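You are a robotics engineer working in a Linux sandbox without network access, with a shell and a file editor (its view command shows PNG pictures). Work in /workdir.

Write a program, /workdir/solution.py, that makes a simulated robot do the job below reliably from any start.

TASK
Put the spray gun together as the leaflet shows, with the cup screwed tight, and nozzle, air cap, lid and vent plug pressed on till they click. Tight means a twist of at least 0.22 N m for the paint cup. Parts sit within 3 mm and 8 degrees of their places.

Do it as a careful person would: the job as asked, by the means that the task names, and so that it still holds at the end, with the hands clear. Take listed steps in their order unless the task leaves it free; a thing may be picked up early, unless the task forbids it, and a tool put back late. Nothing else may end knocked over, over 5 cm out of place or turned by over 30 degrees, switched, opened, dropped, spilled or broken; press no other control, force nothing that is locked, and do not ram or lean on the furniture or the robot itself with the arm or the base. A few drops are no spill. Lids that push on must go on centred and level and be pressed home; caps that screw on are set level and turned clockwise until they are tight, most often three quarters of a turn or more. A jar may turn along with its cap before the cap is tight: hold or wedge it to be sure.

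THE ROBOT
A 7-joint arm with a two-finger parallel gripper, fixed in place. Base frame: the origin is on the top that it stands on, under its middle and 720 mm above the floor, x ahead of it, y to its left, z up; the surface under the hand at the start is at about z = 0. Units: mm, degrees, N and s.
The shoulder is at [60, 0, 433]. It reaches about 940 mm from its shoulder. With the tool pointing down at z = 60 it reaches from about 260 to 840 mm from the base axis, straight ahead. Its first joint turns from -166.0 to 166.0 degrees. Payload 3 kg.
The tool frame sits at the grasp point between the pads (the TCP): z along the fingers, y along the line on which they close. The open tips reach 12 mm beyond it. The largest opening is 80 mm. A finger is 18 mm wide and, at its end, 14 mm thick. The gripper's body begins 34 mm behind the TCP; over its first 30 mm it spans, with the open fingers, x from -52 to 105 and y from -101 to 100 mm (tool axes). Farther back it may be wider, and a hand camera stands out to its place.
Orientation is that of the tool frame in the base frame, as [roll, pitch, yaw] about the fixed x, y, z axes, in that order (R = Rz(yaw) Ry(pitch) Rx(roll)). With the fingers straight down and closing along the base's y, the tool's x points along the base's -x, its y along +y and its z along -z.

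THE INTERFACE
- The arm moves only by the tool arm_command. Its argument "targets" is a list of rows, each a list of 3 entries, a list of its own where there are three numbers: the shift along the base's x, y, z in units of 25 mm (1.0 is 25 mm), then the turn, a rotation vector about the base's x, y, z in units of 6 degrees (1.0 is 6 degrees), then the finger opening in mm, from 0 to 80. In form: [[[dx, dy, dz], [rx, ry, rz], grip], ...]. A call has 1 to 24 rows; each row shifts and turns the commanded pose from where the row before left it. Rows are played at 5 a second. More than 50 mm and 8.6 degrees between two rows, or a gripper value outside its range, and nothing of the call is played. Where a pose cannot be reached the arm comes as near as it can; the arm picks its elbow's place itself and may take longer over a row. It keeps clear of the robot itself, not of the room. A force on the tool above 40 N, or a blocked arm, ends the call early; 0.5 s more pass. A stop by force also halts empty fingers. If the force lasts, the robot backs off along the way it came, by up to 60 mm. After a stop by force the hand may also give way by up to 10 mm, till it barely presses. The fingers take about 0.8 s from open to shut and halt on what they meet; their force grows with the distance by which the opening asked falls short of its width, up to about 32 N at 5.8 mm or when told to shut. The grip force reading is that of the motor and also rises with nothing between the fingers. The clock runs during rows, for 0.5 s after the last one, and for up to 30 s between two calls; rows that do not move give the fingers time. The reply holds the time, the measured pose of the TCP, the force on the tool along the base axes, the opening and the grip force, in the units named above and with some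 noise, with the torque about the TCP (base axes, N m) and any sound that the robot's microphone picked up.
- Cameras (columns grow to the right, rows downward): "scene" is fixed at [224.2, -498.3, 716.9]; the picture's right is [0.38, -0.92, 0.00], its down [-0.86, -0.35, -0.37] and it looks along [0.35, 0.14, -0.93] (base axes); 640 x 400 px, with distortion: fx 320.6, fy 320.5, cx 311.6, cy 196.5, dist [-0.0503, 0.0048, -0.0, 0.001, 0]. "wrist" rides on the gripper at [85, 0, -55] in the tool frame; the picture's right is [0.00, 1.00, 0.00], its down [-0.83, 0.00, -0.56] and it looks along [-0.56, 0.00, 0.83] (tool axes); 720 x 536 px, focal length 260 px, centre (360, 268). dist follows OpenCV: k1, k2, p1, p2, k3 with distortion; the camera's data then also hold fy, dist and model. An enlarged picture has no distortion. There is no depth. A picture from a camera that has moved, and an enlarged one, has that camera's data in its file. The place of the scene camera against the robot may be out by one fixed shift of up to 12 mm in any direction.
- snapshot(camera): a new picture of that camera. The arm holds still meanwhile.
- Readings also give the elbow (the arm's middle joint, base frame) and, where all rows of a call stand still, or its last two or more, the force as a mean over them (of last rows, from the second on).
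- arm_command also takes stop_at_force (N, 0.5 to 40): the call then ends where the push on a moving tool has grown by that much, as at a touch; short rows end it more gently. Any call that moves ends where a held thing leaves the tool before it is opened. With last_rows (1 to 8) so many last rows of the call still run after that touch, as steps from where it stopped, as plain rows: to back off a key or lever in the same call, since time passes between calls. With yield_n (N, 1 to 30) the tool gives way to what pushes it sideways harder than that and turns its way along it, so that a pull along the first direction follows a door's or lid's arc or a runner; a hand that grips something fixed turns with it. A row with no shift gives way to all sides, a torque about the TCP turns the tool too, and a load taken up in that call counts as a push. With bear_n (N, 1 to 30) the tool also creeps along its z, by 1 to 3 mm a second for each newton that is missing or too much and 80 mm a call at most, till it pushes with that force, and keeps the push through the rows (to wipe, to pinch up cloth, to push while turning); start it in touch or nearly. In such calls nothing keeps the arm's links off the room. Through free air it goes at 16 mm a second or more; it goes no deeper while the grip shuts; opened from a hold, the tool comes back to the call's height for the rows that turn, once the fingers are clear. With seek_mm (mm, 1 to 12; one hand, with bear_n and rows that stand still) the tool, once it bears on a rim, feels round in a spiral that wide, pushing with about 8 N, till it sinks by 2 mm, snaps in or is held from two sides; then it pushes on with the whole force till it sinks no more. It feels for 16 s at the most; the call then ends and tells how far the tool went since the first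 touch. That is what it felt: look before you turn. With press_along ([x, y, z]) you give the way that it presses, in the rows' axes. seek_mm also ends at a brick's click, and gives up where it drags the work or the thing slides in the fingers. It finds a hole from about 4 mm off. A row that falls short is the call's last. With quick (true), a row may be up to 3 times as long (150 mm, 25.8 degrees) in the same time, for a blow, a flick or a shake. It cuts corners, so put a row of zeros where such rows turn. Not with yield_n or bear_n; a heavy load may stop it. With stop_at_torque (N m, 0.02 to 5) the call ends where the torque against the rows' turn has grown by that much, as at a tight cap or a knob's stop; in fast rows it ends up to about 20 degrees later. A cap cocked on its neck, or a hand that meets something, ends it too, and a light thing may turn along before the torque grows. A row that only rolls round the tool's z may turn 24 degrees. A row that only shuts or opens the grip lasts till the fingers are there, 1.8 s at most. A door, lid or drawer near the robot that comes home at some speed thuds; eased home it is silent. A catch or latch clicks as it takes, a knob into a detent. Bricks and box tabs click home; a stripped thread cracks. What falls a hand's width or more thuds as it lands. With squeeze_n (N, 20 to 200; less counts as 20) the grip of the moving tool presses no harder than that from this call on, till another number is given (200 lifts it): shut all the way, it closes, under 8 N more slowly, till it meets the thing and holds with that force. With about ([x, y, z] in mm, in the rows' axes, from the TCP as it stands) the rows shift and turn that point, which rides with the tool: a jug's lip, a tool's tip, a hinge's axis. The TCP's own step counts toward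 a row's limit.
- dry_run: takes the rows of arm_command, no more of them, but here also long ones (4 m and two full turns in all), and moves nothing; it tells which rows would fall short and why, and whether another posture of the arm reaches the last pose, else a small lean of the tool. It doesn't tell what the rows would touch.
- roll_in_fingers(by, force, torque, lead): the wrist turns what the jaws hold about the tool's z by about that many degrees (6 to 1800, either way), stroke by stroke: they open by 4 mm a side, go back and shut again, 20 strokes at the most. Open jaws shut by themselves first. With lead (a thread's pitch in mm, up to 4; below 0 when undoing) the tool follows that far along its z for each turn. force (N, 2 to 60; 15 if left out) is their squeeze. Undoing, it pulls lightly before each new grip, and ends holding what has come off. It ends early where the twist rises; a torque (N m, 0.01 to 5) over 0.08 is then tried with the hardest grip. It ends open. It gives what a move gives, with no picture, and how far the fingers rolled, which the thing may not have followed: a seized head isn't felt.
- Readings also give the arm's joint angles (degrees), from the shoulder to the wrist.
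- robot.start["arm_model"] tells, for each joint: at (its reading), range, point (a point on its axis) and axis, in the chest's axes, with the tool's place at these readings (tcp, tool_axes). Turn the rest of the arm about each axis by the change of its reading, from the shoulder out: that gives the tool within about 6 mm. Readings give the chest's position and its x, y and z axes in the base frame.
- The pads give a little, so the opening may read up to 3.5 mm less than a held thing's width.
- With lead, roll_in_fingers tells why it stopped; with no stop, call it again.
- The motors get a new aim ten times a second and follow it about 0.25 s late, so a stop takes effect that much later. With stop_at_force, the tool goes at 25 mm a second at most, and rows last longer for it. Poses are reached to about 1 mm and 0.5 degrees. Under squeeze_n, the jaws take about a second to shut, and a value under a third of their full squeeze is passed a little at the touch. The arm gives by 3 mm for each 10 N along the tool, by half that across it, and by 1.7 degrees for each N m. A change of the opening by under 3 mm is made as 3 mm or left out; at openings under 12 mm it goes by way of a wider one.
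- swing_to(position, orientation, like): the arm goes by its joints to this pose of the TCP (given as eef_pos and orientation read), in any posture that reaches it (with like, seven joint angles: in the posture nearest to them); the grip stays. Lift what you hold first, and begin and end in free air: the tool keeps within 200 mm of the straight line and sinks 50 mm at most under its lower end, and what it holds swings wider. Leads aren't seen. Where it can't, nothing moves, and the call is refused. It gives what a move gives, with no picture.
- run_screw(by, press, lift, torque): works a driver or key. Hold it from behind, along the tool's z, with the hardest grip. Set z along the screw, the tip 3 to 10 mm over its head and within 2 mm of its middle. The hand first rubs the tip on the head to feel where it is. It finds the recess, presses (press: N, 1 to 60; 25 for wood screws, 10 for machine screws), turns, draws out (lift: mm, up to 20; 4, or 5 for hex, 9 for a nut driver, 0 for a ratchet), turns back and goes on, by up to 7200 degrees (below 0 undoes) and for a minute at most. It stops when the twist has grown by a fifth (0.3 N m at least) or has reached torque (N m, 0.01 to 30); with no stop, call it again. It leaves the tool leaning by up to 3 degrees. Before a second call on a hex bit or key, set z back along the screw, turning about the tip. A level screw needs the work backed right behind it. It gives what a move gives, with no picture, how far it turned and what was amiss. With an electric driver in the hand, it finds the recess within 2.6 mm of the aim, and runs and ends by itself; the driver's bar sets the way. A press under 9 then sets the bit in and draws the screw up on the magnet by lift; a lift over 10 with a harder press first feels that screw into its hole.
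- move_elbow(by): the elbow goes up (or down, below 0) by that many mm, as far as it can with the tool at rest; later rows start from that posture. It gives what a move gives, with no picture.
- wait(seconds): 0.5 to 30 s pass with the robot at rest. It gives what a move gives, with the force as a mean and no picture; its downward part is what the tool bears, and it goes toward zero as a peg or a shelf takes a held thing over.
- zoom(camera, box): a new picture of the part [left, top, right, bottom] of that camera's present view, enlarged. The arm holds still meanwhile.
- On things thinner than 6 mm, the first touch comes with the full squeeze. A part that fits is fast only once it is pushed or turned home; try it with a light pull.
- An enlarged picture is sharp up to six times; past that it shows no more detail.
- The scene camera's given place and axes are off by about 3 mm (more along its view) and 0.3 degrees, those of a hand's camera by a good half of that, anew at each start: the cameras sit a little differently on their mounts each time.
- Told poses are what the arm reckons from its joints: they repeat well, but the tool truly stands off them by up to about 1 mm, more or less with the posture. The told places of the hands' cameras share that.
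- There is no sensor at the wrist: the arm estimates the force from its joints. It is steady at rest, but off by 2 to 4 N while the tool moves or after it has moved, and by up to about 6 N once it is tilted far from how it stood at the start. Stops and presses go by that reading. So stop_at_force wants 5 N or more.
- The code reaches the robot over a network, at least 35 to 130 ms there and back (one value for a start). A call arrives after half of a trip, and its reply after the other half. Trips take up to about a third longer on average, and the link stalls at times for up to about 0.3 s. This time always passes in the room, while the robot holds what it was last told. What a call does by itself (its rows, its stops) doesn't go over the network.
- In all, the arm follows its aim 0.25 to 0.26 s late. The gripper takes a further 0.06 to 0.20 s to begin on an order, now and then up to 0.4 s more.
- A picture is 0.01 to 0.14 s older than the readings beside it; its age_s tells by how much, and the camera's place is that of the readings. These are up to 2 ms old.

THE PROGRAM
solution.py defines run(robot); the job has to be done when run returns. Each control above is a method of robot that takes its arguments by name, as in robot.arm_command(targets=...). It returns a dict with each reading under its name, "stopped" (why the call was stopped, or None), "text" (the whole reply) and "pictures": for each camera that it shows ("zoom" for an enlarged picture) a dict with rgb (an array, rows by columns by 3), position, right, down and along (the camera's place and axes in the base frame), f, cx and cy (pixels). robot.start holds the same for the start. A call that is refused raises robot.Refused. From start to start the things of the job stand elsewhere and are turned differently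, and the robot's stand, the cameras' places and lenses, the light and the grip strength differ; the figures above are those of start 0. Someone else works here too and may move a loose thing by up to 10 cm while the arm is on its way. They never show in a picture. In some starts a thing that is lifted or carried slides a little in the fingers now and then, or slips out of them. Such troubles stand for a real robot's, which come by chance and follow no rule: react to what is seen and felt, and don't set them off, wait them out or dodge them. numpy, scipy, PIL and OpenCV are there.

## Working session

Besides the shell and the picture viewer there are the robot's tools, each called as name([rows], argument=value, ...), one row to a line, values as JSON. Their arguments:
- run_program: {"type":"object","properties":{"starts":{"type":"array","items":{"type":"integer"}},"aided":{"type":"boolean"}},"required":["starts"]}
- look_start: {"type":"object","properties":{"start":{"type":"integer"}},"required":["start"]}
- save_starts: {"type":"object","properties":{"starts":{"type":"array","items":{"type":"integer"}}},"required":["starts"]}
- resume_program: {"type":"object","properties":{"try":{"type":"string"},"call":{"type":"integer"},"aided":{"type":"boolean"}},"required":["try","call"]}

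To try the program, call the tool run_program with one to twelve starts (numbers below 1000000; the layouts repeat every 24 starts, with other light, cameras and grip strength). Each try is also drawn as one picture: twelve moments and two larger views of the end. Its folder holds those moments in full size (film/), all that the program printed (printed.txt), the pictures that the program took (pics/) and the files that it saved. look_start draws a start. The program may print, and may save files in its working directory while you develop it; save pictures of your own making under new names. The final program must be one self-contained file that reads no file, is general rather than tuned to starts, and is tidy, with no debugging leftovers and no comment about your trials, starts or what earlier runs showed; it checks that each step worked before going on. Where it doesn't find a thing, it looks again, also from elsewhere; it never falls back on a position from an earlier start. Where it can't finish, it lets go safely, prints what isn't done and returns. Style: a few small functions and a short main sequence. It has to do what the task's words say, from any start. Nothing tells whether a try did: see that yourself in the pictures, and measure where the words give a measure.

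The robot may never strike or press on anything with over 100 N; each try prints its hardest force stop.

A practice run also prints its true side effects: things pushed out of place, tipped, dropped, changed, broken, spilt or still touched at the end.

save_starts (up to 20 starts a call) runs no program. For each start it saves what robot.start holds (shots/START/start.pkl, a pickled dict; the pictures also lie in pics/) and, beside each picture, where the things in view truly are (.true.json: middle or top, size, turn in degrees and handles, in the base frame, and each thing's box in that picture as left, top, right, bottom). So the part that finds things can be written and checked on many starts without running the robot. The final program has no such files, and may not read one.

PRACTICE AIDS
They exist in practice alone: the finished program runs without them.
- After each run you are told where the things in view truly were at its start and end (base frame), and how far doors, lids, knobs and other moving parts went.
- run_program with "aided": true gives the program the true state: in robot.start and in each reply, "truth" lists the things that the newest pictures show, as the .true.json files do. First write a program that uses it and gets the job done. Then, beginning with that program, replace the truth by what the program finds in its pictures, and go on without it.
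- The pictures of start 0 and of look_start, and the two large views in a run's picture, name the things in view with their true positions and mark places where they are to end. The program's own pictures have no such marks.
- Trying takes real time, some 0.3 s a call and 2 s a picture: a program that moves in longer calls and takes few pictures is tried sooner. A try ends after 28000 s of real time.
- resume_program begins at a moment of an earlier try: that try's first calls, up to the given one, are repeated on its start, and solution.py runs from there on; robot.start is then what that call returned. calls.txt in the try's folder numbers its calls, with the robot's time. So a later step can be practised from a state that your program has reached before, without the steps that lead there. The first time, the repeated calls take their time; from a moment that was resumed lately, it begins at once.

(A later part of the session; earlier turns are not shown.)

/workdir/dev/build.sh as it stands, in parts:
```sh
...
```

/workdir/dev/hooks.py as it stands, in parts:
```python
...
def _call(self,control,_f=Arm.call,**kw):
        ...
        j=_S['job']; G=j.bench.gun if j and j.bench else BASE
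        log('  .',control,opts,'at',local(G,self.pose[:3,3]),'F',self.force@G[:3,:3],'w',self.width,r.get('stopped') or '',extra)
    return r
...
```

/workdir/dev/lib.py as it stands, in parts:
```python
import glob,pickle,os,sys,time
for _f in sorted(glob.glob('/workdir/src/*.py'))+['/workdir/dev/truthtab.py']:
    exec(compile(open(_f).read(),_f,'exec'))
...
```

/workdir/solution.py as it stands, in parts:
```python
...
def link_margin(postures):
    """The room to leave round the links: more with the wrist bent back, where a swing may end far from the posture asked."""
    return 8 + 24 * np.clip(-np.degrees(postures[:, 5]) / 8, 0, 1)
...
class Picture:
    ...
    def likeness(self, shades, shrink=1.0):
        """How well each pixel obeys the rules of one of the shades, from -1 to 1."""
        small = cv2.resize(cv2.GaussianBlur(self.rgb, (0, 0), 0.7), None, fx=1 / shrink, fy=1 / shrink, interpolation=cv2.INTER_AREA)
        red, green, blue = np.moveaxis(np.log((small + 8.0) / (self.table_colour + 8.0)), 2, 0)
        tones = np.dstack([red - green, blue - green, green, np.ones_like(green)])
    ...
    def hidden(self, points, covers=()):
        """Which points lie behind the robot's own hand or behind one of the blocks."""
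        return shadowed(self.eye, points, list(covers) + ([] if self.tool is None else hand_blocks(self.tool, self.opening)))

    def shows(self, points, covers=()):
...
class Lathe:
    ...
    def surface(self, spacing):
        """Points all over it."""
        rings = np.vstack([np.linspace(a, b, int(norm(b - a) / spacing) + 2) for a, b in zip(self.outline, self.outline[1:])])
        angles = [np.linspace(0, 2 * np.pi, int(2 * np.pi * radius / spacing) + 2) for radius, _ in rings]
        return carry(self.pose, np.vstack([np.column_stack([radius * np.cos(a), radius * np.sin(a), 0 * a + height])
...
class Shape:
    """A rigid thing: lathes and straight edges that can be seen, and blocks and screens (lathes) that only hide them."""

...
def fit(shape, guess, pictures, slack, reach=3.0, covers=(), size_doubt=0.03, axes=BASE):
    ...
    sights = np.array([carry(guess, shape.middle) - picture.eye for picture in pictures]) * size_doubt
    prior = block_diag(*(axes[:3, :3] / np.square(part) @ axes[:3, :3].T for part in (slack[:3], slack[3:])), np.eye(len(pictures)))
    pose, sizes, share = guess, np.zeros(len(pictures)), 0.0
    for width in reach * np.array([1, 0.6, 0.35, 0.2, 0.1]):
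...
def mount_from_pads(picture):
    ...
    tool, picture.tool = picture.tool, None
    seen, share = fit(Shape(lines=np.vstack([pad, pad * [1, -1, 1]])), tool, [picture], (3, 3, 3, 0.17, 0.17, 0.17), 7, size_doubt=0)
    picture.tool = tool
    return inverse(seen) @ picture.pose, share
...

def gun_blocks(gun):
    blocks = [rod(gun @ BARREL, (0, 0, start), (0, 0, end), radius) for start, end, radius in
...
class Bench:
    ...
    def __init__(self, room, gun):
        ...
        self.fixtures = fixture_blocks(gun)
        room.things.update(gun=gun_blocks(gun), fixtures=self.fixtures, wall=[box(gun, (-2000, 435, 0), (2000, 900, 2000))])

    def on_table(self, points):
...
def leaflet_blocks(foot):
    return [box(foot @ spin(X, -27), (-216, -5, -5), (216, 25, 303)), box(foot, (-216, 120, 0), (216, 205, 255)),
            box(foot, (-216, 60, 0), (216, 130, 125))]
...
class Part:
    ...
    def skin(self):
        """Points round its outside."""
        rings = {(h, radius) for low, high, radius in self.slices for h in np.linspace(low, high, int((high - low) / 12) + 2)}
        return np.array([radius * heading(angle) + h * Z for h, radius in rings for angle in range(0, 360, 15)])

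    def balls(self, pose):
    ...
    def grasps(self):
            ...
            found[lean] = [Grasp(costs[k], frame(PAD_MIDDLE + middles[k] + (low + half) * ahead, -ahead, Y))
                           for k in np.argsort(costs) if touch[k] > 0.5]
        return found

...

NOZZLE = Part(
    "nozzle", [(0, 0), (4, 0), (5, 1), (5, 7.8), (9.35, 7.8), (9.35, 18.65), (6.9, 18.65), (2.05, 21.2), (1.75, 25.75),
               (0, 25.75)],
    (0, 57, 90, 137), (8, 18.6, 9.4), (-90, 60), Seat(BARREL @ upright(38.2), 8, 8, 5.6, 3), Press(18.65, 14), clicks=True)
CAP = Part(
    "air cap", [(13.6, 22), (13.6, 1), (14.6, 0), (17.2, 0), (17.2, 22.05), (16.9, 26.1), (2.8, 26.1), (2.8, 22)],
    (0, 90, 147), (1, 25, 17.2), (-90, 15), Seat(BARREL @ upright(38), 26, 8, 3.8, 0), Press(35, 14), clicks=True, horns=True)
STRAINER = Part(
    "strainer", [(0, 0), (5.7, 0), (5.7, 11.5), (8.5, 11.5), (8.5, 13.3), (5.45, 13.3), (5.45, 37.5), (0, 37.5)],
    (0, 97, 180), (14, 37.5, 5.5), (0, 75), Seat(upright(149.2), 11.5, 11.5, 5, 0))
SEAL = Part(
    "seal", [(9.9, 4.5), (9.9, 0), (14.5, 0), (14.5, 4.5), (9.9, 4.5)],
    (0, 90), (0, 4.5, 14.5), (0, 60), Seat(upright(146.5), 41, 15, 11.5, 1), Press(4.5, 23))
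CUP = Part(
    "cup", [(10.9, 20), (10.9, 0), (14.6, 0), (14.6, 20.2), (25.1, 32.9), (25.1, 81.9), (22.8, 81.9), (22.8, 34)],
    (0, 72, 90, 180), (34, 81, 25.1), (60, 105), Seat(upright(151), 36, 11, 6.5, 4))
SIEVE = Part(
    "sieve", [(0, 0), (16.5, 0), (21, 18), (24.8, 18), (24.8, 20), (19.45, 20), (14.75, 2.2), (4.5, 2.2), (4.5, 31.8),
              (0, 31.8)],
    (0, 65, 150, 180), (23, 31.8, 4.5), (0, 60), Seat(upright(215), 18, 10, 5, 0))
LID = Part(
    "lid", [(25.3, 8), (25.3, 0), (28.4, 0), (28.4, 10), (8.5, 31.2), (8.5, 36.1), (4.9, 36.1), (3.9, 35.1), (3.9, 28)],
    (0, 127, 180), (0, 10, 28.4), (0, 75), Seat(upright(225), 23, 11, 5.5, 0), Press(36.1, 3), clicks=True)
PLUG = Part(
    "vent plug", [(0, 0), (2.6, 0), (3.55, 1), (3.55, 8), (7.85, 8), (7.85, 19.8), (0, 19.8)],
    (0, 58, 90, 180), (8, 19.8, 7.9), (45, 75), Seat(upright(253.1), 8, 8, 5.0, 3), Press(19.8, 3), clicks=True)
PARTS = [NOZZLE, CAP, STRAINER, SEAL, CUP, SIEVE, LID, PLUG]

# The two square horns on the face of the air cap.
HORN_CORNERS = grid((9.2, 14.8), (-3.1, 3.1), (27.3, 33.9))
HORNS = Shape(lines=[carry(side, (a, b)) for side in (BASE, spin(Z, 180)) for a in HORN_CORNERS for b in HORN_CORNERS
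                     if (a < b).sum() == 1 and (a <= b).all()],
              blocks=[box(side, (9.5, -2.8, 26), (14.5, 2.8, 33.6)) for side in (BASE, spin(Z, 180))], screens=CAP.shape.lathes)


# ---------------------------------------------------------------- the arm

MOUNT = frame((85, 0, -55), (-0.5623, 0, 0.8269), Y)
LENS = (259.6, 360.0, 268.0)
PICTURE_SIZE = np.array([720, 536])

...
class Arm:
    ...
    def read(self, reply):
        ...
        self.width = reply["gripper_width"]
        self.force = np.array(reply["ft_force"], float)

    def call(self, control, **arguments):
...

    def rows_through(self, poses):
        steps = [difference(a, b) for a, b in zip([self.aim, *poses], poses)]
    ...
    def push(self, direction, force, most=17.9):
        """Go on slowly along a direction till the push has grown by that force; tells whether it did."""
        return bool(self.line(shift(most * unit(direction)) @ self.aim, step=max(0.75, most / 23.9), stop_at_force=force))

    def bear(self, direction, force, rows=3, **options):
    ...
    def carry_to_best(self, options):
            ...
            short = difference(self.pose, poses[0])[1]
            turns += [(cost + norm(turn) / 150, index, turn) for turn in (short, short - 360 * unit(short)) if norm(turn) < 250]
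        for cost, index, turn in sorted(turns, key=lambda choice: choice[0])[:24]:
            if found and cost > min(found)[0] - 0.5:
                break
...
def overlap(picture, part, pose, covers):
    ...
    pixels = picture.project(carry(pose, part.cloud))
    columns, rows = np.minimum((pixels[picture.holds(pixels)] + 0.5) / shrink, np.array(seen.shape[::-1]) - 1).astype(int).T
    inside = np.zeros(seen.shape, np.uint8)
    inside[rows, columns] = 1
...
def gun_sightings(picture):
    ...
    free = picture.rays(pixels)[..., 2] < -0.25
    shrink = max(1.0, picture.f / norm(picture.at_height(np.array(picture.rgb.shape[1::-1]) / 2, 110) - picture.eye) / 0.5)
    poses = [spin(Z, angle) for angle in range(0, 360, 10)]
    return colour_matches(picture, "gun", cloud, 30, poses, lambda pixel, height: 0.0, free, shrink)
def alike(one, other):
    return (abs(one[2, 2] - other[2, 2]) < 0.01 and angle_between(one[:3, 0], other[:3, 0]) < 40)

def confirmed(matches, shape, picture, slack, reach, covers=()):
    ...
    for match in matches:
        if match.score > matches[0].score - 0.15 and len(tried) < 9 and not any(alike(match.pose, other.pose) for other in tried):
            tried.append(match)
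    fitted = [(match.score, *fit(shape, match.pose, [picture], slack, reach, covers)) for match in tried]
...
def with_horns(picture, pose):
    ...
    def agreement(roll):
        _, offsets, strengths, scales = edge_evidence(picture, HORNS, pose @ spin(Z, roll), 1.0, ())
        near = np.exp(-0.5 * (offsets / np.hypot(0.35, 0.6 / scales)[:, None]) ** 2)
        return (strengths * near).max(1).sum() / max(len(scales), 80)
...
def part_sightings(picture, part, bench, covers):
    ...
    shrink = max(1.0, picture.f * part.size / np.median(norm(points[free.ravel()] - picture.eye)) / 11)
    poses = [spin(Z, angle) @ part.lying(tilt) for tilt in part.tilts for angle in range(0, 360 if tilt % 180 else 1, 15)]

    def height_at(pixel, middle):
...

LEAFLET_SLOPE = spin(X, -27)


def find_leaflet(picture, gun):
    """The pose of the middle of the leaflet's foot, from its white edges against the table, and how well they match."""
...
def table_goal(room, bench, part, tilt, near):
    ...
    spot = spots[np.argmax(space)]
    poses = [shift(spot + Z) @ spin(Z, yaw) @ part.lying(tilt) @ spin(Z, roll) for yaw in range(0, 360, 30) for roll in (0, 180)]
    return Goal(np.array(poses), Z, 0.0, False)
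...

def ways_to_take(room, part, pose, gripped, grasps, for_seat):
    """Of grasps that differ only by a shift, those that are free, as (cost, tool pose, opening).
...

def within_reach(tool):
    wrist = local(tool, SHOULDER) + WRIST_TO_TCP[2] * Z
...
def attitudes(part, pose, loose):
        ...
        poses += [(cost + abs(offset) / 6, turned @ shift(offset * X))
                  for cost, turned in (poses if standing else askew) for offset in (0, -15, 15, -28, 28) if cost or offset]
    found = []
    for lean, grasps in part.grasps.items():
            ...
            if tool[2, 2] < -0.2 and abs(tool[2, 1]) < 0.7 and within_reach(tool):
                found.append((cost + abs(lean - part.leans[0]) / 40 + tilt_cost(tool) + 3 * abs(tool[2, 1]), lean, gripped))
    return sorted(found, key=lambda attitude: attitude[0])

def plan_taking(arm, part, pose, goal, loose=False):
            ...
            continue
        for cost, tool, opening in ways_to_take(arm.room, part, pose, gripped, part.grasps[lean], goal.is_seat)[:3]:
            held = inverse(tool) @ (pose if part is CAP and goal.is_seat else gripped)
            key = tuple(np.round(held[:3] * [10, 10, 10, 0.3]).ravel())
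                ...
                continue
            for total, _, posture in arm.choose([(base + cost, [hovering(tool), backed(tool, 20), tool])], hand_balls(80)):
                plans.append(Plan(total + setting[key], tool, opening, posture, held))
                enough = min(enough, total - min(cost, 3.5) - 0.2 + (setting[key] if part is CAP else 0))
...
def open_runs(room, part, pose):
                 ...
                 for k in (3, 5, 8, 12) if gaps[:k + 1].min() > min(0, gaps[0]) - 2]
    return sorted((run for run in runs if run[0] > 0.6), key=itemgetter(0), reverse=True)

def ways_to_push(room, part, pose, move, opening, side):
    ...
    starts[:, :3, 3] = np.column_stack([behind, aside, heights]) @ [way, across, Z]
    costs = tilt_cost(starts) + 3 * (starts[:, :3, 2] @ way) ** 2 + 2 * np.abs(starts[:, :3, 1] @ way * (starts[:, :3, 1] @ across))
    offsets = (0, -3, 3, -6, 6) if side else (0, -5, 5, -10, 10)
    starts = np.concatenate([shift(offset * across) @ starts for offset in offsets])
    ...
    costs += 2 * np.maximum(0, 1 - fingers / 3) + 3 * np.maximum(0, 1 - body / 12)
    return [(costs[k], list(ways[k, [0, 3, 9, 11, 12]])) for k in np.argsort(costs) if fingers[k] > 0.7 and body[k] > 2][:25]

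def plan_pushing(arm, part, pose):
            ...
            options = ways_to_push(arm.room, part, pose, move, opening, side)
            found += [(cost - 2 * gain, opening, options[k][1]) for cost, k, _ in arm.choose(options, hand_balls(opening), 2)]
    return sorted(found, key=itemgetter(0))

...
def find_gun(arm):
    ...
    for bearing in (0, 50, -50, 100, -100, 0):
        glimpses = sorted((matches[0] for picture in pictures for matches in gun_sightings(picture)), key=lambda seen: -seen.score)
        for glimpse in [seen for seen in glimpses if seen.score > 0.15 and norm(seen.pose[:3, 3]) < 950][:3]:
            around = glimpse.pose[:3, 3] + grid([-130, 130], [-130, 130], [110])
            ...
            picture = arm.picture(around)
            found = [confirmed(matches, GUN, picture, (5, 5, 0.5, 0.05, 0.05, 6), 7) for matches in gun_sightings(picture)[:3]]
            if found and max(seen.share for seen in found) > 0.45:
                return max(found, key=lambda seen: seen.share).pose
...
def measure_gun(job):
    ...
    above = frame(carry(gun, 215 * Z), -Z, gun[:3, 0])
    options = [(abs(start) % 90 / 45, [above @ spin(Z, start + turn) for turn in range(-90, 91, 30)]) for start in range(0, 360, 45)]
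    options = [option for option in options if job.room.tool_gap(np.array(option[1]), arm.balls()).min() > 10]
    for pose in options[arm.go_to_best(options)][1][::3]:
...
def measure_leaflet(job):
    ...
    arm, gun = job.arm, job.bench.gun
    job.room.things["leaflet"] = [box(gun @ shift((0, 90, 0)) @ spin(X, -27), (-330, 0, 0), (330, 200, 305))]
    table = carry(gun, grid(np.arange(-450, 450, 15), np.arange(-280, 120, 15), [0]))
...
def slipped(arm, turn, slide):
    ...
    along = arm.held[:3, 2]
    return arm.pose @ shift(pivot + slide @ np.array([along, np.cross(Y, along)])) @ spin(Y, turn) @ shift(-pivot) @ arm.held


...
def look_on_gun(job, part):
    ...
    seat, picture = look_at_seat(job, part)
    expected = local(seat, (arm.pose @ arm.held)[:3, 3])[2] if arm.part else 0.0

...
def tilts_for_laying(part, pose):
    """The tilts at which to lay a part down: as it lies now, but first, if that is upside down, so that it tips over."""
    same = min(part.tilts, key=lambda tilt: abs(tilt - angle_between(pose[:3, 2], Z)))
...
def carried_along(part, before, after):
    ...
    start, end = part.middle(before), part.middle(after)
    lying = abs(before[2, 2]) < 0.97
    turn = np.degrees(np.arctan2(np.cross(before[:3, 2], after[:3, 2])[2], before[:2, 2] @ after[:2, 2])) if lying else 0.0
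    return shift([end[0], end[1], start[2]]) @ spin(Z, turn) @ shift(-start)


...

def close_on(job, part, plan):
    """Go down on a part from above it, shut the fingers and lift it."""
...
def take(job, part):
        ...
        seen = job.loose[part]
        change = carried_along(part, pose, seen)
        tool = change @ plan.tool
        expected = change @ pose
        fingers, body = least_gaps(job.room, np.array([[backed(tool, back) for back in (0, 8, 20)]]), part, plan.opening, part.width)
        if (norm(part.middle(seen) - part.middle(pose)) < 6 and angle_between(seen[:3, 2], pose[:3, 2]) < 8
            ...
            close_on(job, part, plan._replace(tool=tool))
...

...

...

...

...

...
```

```bash
cd /workdir; cp -r src tmp/src_038; python3 - <<'E'
exec(open('/workdir/dev/ed.py').read())
sub('20','''"""The room to leave round the links: more with the wrist bent back, where a swing may end far from the posture asked."""''','''"""The room to leave round the links: more with the wrist bent back, where a swing may end in another posture."""''')
sub('35','''        small = cv2.resize(cv2.GaussianBlur(self.rgb, (0, 0), 0.7), None, fx=1 / shrink, fy=1 / shrink, interpolation=cv2.INTER_AREA)
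''','''        blurred = cv2.GaussianBlur(self.rgb, (0, 0), 0.7)
        small = cv2.resize(blurred, None, fx=1 / shrink, fy=1 / shrink, interpolation=cv2.INTER_AREA)
''')
sub('35','''        return shadowed(self.eye, points, list(covers) + ([] if self.tool is None else hand_blocks(self.tool, self.opening)))
''','''        hand = [] if self.tool is None else hand_blocks(self.tool, self.opening)
        return shadowed(self.eye, points, [*covers, *hand])
''')
sub('36','''        rings = np.vstack([np.linspace(a, b, int(norm(b - a) / spacing) + 2) for a, b in zip(self.outline, self.outline[1:])])
''','''        sides = zip(self.outline, self.outline[1:])
        rings = np.vstack([np.linspace(a, b, int(norm(b - a) / spacing) + 2) for a, b in sides])
''')
sub('36','''"""A rigid thing: lathes and straight edges that can be seen, and blocks and screens (lathes) that only hide them."""''','''"""A rigid thing: lathes and straight edges that can be seen, and blocks and screens (lathes) that hide them."""''')
sub('36','''    prior = block_diag(*(axes[:3, :3] / np.square(part) @ axes[:3, :3].T for part in (slack[:3], slack[3:])), np.eye(len(pictures)))
''','''    stiffness = [axes[:3, :3] / np.square(half) @ axes[:3, :3].T for half in (slack[:3], slack[3:])]
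    prior = block_diag(*stiffness, np.eye(len(pictures)))
''')
sub('37','''    seen, share = fit(Shape(lines=np.vstack([pad, pad * [1, -1, 1]])), tool, [picture], (3, 3, 3, 0.17, 0.17, 0.17), 7, size_doubt=0)
''','''    pads = Shape(lines=np.vstack([pad, pad * [1, -1, 1]]))
    seen, share = fit(pads, tool, [picture], (3, 3, 3, 0.17, 0.17, 0.17), 7, size_doubt=0)
''')
sub('38','''        room.things.update(gun=gun_blocks(gun), fixtures=self.fixtures, wall=[box(gun, (-2000, 435, 0), (2000, 900, 2000))])
''','''        wall = box(gun, (-2000, 435, 0), (2000, 900, 2000))
        room.things.update(gun=gun_blocks(gun), fixtures=self.fixtures, wall=[wall])
''')
sub('38','def gun_blocks(gun):','LEAFLET_SLOPE = spin(X, -27)\n\n\ndef gun_blocks(gun):')
sub('38','foot @ spin(X, -27)','foot @ LEAFLET_SLOPE')
sub('45','LEAFLET_SLOPE = spin(X, -27)\n\n\n','')
sub('60','shift((0, 90, 0)) @ spin(X, -27)','shift((0, 90, 0)) @ LEAFLET_SLOPE')
sub('39','''        rings = {(h, radius) for low, high, radius in self.slices for h in np.linspace(low, high, int((high - low) / 12) + 2)}
''','''        rings = {(h, radius) for low, high, radius in self.slices
                 for h in np.linspace(low, high, int((high - low) / 12) + 2)}
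''')
between('39','NOZZLE = Part(','PARTS = [','''NOZZLE = Part(
    "nozzle",
    [(0, 0), (4, 0), (5, 1), (5, 7.8), (9.35, 7.8), (9.35, 18.65), (6.9, 18.65), (2.05, 21.2), (1.75, 25.75),
     (0, 25.75)],
    tilts=(0, 57, 90, 137), band=(8, 18.6, 9.4), leans=(-90, 60),
    seat=Seat(BARREL @ upright(38.2), 8, 8, 5.6, 3), press=Press(18.65, 14), clicks=True)
CAP = Part(
    "air cap",
    [(13.6, 22), (13.6, 1), (14.6, 0), (17.2, 0), (17.2, 22.05), (16.9, 26.1), (2.8, 26.1), (2.8, 22)],
    tilts=(0, 90, 147), band=(1, 25, 17.2), leans=(-90, 15),
    seat=Seat(BARREL @ upright(38), 26, 8, 3.8, 0), press=Press(35, 14), clicks=True, horns=True)
STRAINER = Part(
    "strainer",
    [(0, 0), (5.7, 0), (5.7, 11.5), (8.5, 11.5), (8.5, 13.3), (5.45, 13.3), (5.45, 37.5), (0, 37.5)],
    tilts=(0, 97, 180), band=(14, 37.5, 5.5), leans=(0, 75),
    seat=Seat(upright(149.2), 11.5, 11.5, 5, 0))
SEAL = Part(
    "seal",
    [(9.9, 4.5), (9.9, 0), (14.5, 0), (14.5, 4.5), (9.9, 4.5)],
    tilts=(0, 90), band=(0, 4.5, 14.5), leans=(0, 60),
    seat=Seat(upright(146.5), 41, 15, 11.5, 1), press=Press(4.5, 23))
CUP = Part(
    "cup",
    [(10.9, 20), (10.9, 0), (14.6, 0), (14.6, 20.2), (25.1, 32.9), (25.1, 81.9), (22.8, 81.9), (22.8, 34)],
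    tilts=(0, 72, 90, 180), band=(34, 81, 25.1), leans=(60, 105),
    seat=Seat(upright(151), 36, 11, 6.5, 4))
SIEVE = Part(
    "sieve",
    [(0, 0), (16.5, 0), (21, 18), (24.8, 18), (24.8, 20), (19.45, 20), (14.75, 2.2), (4.5, 2.2), (4.5, 31.8),
     (0, 31.8)],
    tilts=(0, 65, 150, 180), band=(23, 31.8, 4.5), leans=(0, 60),
    seat=Seat(upright(215), 18, 10, 5, 0))
LID = Part(
    "lid",
    [(25.3, 8), (25.3, 0), (28.4, 0), (28.4, 10), (8.5, 31.2), (8.5, 36.1), (4.9, 36.1), (3.9, 35.1), (3.9, 28)],
    tilts=(0, 127, 180), band=(0, 10, 28.4), leans=(0, 75),
    seat=Seat(upright(225), 23, 11, 5.5, 0), press=Press(36.1, 3), clicks=True)
PLUG = Part(
    "vent plug",
    [(0, 0), (2.6, 0), (3.55, 1), (3.55, 8), (7.85, 8), (7.85, 19.8), (0, 19.8)],
    tilts=(0, 58, 90, 180), band=(8, 19.8, 7.9), leans=(45, 75),
    seat=Seat(upright(253.1), 8, 8, 5.0, 3), press=Press(19.8, 3), clicks=True)
''')
sub('39','''for side in (BASE, spin(Z, 180))], screens=CAP.shape.lathes)''','''for side in (BASE, spin(Z, 180))],
              screens=CAP.shape.lathes)''')
sub('40','''        self.force = np.array(reply["ft_force"], float)
''','')
sub('40','''        return bool(self.line(shift(most * unit(direction)) @ self.aim, step=max(0.75, most / 23.9), stop_at_force=force))
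''','''        farthest = shift(most * unit(direction)) @ self.aim
        return bool(self.line(farthest, step=max(0.75, most / 23.9), stop_at_force=force))
''')
sub('40','''            turns += [(cost + norm(turn) / 150, index, turn) for turn in (short, short - 360 * unit(short)) if norm(turn) < 250]
''','''            turns += [(cost + norm(turn) / 150, index, turn)
                      for turn in (short, short - 360 * unit(short)) if norm(turn) < 250]
''')
sub('40','''    def rows_through(self, poses):''','''    def proud_of(self, seat):
        """How far the part in the fingers is from a seat, along the seat's axis."""
        return local(seat, (self.pose @ self.held)[:3, 3])[2]

    def rows_through(self, poses):''')
sub('45','''    columns, rows = np.minimum((pixels[picture.holds(pixels)] + 0.5) / shrink, np.array(seen.shape[::-1]) - 1).astype(int).T
''','''    pixels = (pixels[picture.holds(pixels)] + 0.5) / shrink
    columns, rows = np.minimum(pixels, np.array(seen.shape[::-1]) - 1).astype(int).T
''')
sub('45','''    shrink = max(1.0, picture.f / norm(picture.at_height(np.array(picture.rgb.shape[1::-1]) / 2, 110) - picture.eye) / 0.5)
''','''    distance = norm(picture.at_height(np.array(picture.rgb.shape[1::-1]) / 2, 110) - picture.eye)
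    shrink = max(1.0, picture.f / distance / 0.5)
''')
sub('45','''        if match.score > matches[0].score - 0.15 and len(tried) < 9 and not any(alike(match.pose, other.pose) for other in tried):
''','''        is_new = not any(alike(match.pose, other.pose) for other in tried)
        if is_new and match.score > matches[0].score - 0.15 and len(tried) < 9:
''')
sub('45','''    return (abs(one[2, 2] - other[2, 2]) < 0.01 and angle_between(one[:3, 0], other[:3, 0]) < 40)''','''    return abs(one[2, 2] - other[2, 2]) < 0.01 and angle_between(one[:3, 0], other[:3, 0]) < 40''')
sub('45','''part.lying(tilt) for tilt in part.tilts for angle''','''part.lying(tilt)
             for tilt in part.tilts for angle''')
sub('50','''@ spin(Z, roll) for yaw in range(0, 360, 30) for roll in (0, 180)]''','''@ spin(Z, roll)
             for yaw in range(0, 360, 30) for roll in (0, 180)]''')
between('50','def ways_to_take','def within_reach','''def spread_of(room, part, pose, gripped, grasps, for_seat):
    """Of grasps that differ only by a shift, a spread of those that keep the hand off the table and the gun."""
    helds = np.array([grasp.held for grasp in grasps])
    tools = gripped @ inverse(helds)
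    tips = grid([-9, 9], [-part.width / 2 - 17, part.width / 2 + 17], [-7, 12], [1]).T
    good = (tools @ tips)[:, 2].min(1) > carry(pose, part.skin)[:, 2].min() + 0.6
    if for_seat:
        good &= (inverse(helds) @ tips)[:, 2].min(1) > part.band[0] - part.seat.proud
    picked = []
    for k in np.flatnonzero(good):
        if len(picked) < 14 and (norm(helds[picked, :3, 3] - helds[k, :3, 3]) > max(2, part.length / 12)).all():
            picked.append(k)
    return [grasps[k] for k, gap in zip(picked, room.tool_gap(tools[picked], HAND_BALLS, [part.name])) if gap > 2]


def ways_to_take(room, part, pose, gripped, grasps):
    """Those of the grasps that are free, as (cost, tool pose, opening).

    The part lies at pose, and the closing fingers bring it to the pose gripped.
    """
    if not grasps:
        return []
    tools, skin = gripped @ inverse([grasp.held for grasp in grasps]), carry(pose, part.skin)
    costs = room.reluctance(tools) + [grasp.cost for grasp in grasps]
    between = local(tools[0], skin)
    between = between[(np.abs(between[:, 0]) < 12) & (between[:, 2] < 13)]
    width = max(part.width, 2 * np.abs(between[:, 1]).max(initial=0))
    ways = np.stack([backed(tools, distance) for distance in (0, 5, 10, 16, 24, 33)]
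                    + [shift(LIFT * Z) @ tools, hovering(tools)], 1)
    hand = hand_balls(width + 1.5)
    centres = np.einsum("nwij,kj->nwki", ways[:, :6, :3, :3], hand[:, :3]) + ways[:, :6, None, :3, 3]
    own = gap_to(part.blocks(pose), centres.reshape(len(tools), -1, 3), np.tile(hand[:, 3], 6), far=1.0)
    carried = np.array([room.tool_gap(way[-2:], part.balls(grasp.held), [part.name]).min()
                        for grasp, way in zip(grasps, ways)])
    resting = min(0, gap_to(room.blocks([part.name]), skin[None], np.zeros(len(skin)))[0])
    found = []
    for opening, extra in ((min(80.0, width + 12), 0.0), (width + 5, 1.0)):
        fingers, body = least_gaps(room, ways, part, opening, part.width)
        beside = least_gaps(room, shift(3 * Z) @ ways[:, :4], part, opening, part.width)[0]
        total = (costs + extra + np.maximum(0, 1 - fingers / 1.5) + 3 * np.maximum(0, 1 - beside / 3.5)
                 + 3 * np.maximum(0, 1 - body / 12))
        free = (fingers > 0.5) & (body > 1) & (own > 0.5) & (carried > resting - 1) & (width < 75)
        found += [(total[k], tools[k], opening) for k in np.flatnonzero(free)]
    return sorted(found, key=itemgetter(0))


''')
sub('50','''        for cost, tool, opening in ways_to_take(arm.room, part, pose, gripped, part.grasps[lean], goal.is_seat)[:3]:
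''','''        grasps = spread_of(arm.room, part, pose, gripped, part.grasps[lean], goal.is_seat)
        for cost, tool, opening in ways_to_take(arm.room, part, pose, gripped, grasps)[:3]:
''')
sub('50','''                  for cost, turned in (poses if standing else askew) for offset in''','''                  for cost, turned in (poses if standing else askew)
                  for offset in''')
sub('50','''                found.append((cost + abs(lean - part.leans[0]) / 40 + tilt_cost(tool) + 3 * abs(tool[2, 1]), lean, gripped))
''','''                total = cost + abs(lean - part.leans[0]) / 40 + tilt_cost(tool) + 3 * abs(tool[2, 1])
                found.append((total, lean, gripped))
''')
sub('50','key=lambda attitude: attitude[0]','key=itemgetter(0)')
sub('40','key=lambda choice: choice[0]','key=itemgetter(0)')
sub('50','''            for total, _, posture in arm.choose([(base + cost, [hovering(tool), backed(tool, 20), tool])], hand_balls(80)):
''','''            way_down = [hovering(tool), backed(tool, 20), tool]
            for total, _, posture in arm.choose([(base + cost, way_down)], hand_balls(80)):
''')
sub('50','''    costs = tilt_cost(starts) + 3 * (starts[:, :3, 2] @ way) ** 2 + 2 * np.abs(starts[:, :3, 1] @ way * (starts[:, :3, 1] @ across))
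''','''    closing, pointing = starts[:, :3, 1], starts[:, :3, 2]
    costs = tilt_cost(starts) + 3 * (pointing @ way) ** 2 + 2 * np.abs(closing @ way * (closing @ across))
''')
sub('50','''12]])) for k in np.argsort(costs) if''','''12]]))
            for k in np.argsort(costs) if''')
sub('50','''            found += [(cost - 2 * gain, opening, options[k][1]) for cost''','''            found += [(cost - 2 * gain, opening, options[k][1])
                      for cost''')
sub('60','''        glimpses = sorted((matches[0] for picture in pictures for matches in gun_sightings(picture)), key=lambda seen: -seen.score)
''','''        glimpses = [matches[0] for picture in pictures for matches in gun_sightings(picture)]
        glimpses.sort(key=lambda seen: -seen.score)
''')
sub('60','''0.05, 6), 7) for matches''','''0.05, 6), 7)
                     for matches''')
sub('60','''range(-90, 91, 30)]) for start''','''range(-90, 91, 30)])
               for start''')
sub('60','''    return arm.pose @ shift(pivot + slide @ np.array([along, np.cross(Y, along)])) @ spin(Y, turn) @ shift(-pivot) @ arm.held
''','''    move = slide @ np.array([along, np.cross(Y, along)])
    return arm.pose @ shift(pivot + move) @ spin(Y, turn) @ shift(-pivot) @ arm.held
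''')
sub('60','local(seat, (arm.pose @ arm.held)[:3, 3])[2] if','arm.proud_of(seat) if')
sub('65','''"""The tilts at which to lay a part down: as it lies now, but first, if that is upside down, so that it tips over."""''','''"""The tilts at which to lay a part down: as it lies now, or, if that is upside down, so that it tips over."""''')
sub('65','''    lying = abs(before[2, 2]) < 0.97
    turn = np.degrees(np.arctan2(np.cross(before[:3, 2], after[:3, 2])[2], before[:2, 2] @ after[:2, 2])) if lying else 0.0
''','''    turn = np.degrees(np.arctan2(np.cross(before[:3, 2], after[:3, 2])[2], before[:2, 2] @ after[:2, 2]))
    turn = turn if abs(before[2, 2]) < 0.97 else 0.0
''')
between('65','''        change = carried_along''','''            close_on(job''','''        change = carried_along(part, pose, seen)
        tool, expected = change @ plan.tool, change @ pose
        way = [backed(tool, back) for back in (0, 8, 20)]
        fingers, body = least_gaps(job.room, np.array([way]), part, plan.opening, part.width)
        still = norm(part.middle(seen) - part.middle(pose)) < 6 and angle_between(seen[:3, 2], pose[:3, 2]) < 8
        rolled = part is CAP and norm(np.cross(seen[:3, 0], expected[:3, 0])) > 0.1
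        if still and not rolled and fingers > 0.2 and body > 0.5:
''')
between('65','''    if abs(arm.width - part.width + 0.7)''','''def look_again''','''    across = abs(arm.width - part.width + 0.7) <= 3 and abs(arm.held[1, 2]) <= 0.12
    if not across or lean > part.leans[1] + 9 or arm.offers > 1:
        return False
    options = ways_to_set(job.room, part, seat_goal(part, job.seat(part)), arm.held, least=-2)
    return bool(arm.choose(options, effort=1))


''')
sub('70','''    arm, inward = job.arm, -seat[:3, 2]

    def proud():
        return local(seat, (arm.pose @ arm.held)[:3, 3])[2]

''','''    arm, inward = job.arm, -seat[:3, 2]
''')
sub('70','proud()','arm.proud_of(seat)',0)
sub('70','''        return shift(aside * np.cross(seat[:3, 2], arm.pose[:3, 1])) @ seat @ upright(distance) @ roll @ inverse(arm.held)
''','''        sideways = shift(aside * np.cross(seat[:3, 2], arm.pose[:3, 1]))
        return sideways @ seat @ upright(distance) @ roll @ inverse(arm.held)
''')
sub('70','local(seat, (arm.pose @ arm.held)[:3, 3])[2])','arm.proud_of(seat))')
between('70','''    options = [(0.0, [shift(45''','''    arm.move(options''','''    strokes = [[top @ spin(Z, start + turn) for turn in range(0, 121, 30)] for start in range(0, 360, 30)]
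    options = [(0.0, [shift(45 * Z) @ stroke[0], *stroke]) for stroke in strokes]
''')
between('70','def press_home','''    arm.grip(opening)''','''def ways_to_press(job, part, start):
    """Options (cost, poses) for pressing on a part: with the finger tips from above, their sides along the barrel."""
    seat, (face, opening) = job.seat(part), part.press
    out = seat[:3, 2]
    if out[2] > 0.5:
        touches = [frame(carry(seat, (face + 12) * Z), -Z, heading(yaw)) for yaw in range(0, 360, 15)]
    else:
        touches = [frame(carry(seat, (face + PAD_HALF) * Z) + PAD_MIDDLE, -Z, side * out) for side in (1, -1)]
    ways = [[shift(out * (start + 10) + 30 * Z) @ touch, shift(out * start) @ touch, touch] for touch in touches]
    fingers, body = least_gaps(job.room, np.array(ways), part, opening, opening)
    return [(max(0, 1 - gap / 10), way) for way, gap, near in zip(ways, body, fingers) if gap > 2 and near > 0]


def press_home(job, part):
    """Press a part home with the fingers, harder and harder; tells whether it was heard or felt to go."""
    arm, seat, opening = job.arm, job.seat(part), part.press.opening
    out, start = seat[:3, 2], max(local(seat, job.mounted[part][:3, 3])[2] + 7, part.seat.meets)
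    options = ways_to_press(job, part, start)
    above, near, touch = options[arm.go_to_best(options)][1]
''')
import glob
for f in sorted(glob.glob('/workdir/src/*.py')):
    s=open(f).read().strip('\n')+('\n' if '80_' in f else '\n\n\n'); open(f,'w').write(s)
s=open('/workdir/dev/hooks.py').read().replace("self.force@G[:3,:3]","np.array(r.get('ft_force',[0,0,0]))@G[:3,:3]"); open('/workdir/dev/hooks.py','w').write(s)
E
dev/build.sh; grep -n '.\{121,\}' solution.py; python3 -c "import solution"; cat tmp/t1.py
```

```text
exec(open('/workdir/dev/lib.py').read())
def setup(i):
    G=MOUNTS[i][1]; room=Room((224,-498,717)); arm=Arm.__new__(Arm); arm.room=room; arm.posture=np.radians([0,0,0,100,0,80,-45]); arm.width=80; arm.part=None
    bench=Bench(room,G); room.things['leaflet']=leaflet_blocks(LEAF[i]); G=bench.gun
    for p in PARTS: room.things[p.name]=p.blocks(tpose(i,p))
    return G,room,arm,bench
def desc(p,pl,pose):
    lean=np.degrees(np.arctan2(-pl.held[0,2],-pl.held[2,2])); g=pl.tool@pl.held
    return 'c%.1f l%.0f t%.0f o%.0f sk%.0f off%.0f'%(pl.cost,lean,angle_between(pl.tool[:3,2],-Z),pl.opening-p.width,angle_between(g[:3,2],pose[:3,2]),norm(carry(g,Z*sum(p.band[:2])/2)-carry(pose,Z*sum(p.band[:2])/2)))
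if __name__=='__main__':
  for i in map(int,sys.argv[1:]):
    G,room,arm,bench=setup(i)
    out=[]; T=time.time()
    for p in PARTS:
        pose=tpose(i,p); t=time.time(); plans=plan_taking(arm,p,pose,seat_goal(p,G@p.seat.pose))
        if not plans or plans[0].cost>6.5:
            o=p.name+' '+(desc(p,plans[0],pose) if plans else 'NONE')
            rest=tilts_for_laying(p,pose)[0]
            plans=plan_taking(arm,p,pose,table_goal(room,bench,p,rest,pose[:3,3]),True)
            o+=' move: '+(desc(p,plans[0],pose) if plans else 'NONE')
            if not plans:
                _,r2,a2,b2=setup(i); plans=plan_taking(a2,p,pose,table_goal(r2,b2,p,rest,pose[:3,3]),True); o+=' early: '+(desc(p,plans[0],pose) if plans else 'NONE')
            out.append(o+' %.0fs'%(time.time()-t))
        room.things[p.name]=p.blocks(G@p.seat.pose)
    print(i,'%.0fs'%(time.time()-T),' | '.join(out),flush=True)
```

```bash
cd /workdir; export OMP_NUM_THREADS=1 OPENBLAS_NUM_THREADS=1; grep -n "src" dev/lib.py; sed 's#/workdir/src#/workdir/tmp/src_038#' dev/lib.py > tmp/lib_old.py; sed 's#dev/lib.py#tmp/lib_old.py#' tmp/t1.py > tmp/t1_old.py; (python3 tmp/t1.py 0 4 10 15 19 > tmp/n.txt 2>&1 &  python3 tmp/t1_old.py 0 4 10 15 19 > tmp/o.txt 2>&1; wait); cut -c1-250 tmp/n.txt; echo; diff <(sed 's/ [0-9]*s\b//g' tmp/n.txt) <(sed 's/ [0-9]*s\b//g' tmp/o.txt) && echo same; dev/build.sh dev/hooks.py
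```

```text
2:for _f in sorted(glob.glob('/workdir/src/*.py'))+['/workdir/dev/truthtab.py']:
0 24s vent plug NONE move: c6.5 l-112 t22 o12 sk0 off0 5s
4 24s strainer c8.8 l-45 t45 o17 sk0 off0 move: c8.6 l-38 t38 o47 sk0 off15 16s
10 16s vent plug NONE move: c16.0 l105 t15 o64 sk75 off28 6s
15 16s strainer c7.1 l-60 t60 o12 sk0 off0 move: c7.4 l-60 t60 o12 sk0 off0 6s | seal c6.9 l-38 t38 o12 sk0 off0 move: c6.8 l-38 t38 o12 sk0 off0 4s | cup NONE move: c5.7 l82 t7 o30 sk30 off0 2s | vent plug NONE move: c2.3 l98 t7 o12 sk0 off0 1s
19 33s strainer c7.7 l-60 t60 o12 sk0 off0 move: c10.4 l-53 t52 o68 sk0 off28 15s | vent plug NONE move: NONE early: NONE 9s

same
```

```bash
cd /workdir; dev/build.sh; cp solution.py tmp/solution_final1.py; wc -l solution.py; grep -n "open(\|truth\|pickle\|start [0-9]" solution.py; tail -45 solution.py
```

```text
2164 solution.py
            with suppress(Trouble):
                get_clear(job)
    raise Trouble(f"the {part.name} would not go on")


# ---------------------------------------------------------------- the job

def learn_bench(job):
    """Find the gun and what stands round it, starting over if a look fails."""
    for _ in range(3):
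        try:
            calibrate_camera(job.arm)
            job.bench = Bench(job.room, find_gun(job.arm))
            measure_leaflet(job)
            measure_gun(job)
            return
        except Trouble as trouble:
            print(f"Trouble with the gun: {trouble}.")
    raise Trouble("the gun could not be made out")


def leave(job):
    """Lay down what is still in the fingers, and lift the open hand clear of the work."""
    arm = job.arm
    try:
        if arm.part:
            lay_down(job)
        arm.grip(80)
        if job.bench:
            go_to_view(arm, carry(job.bench.gun, [(0, -60, 150)]), 330)
    except Trouble as trouble:
        print(f"The hand could not be parked: {trouble}.")


def run(robot):
    job, left = Job(robot), list(PARTS)
    try:
        learn_bench(job)
        survey(job, PARTS)
        while left:
            assemble(job, left[0])
            print(f"The {left.pop(0).name} is on.")
    except Trouble as trouble:
        print(f"Stopped, as {trouble}. Not done: {', '.join(part.name for part in left)}.")
    leave(job)
```

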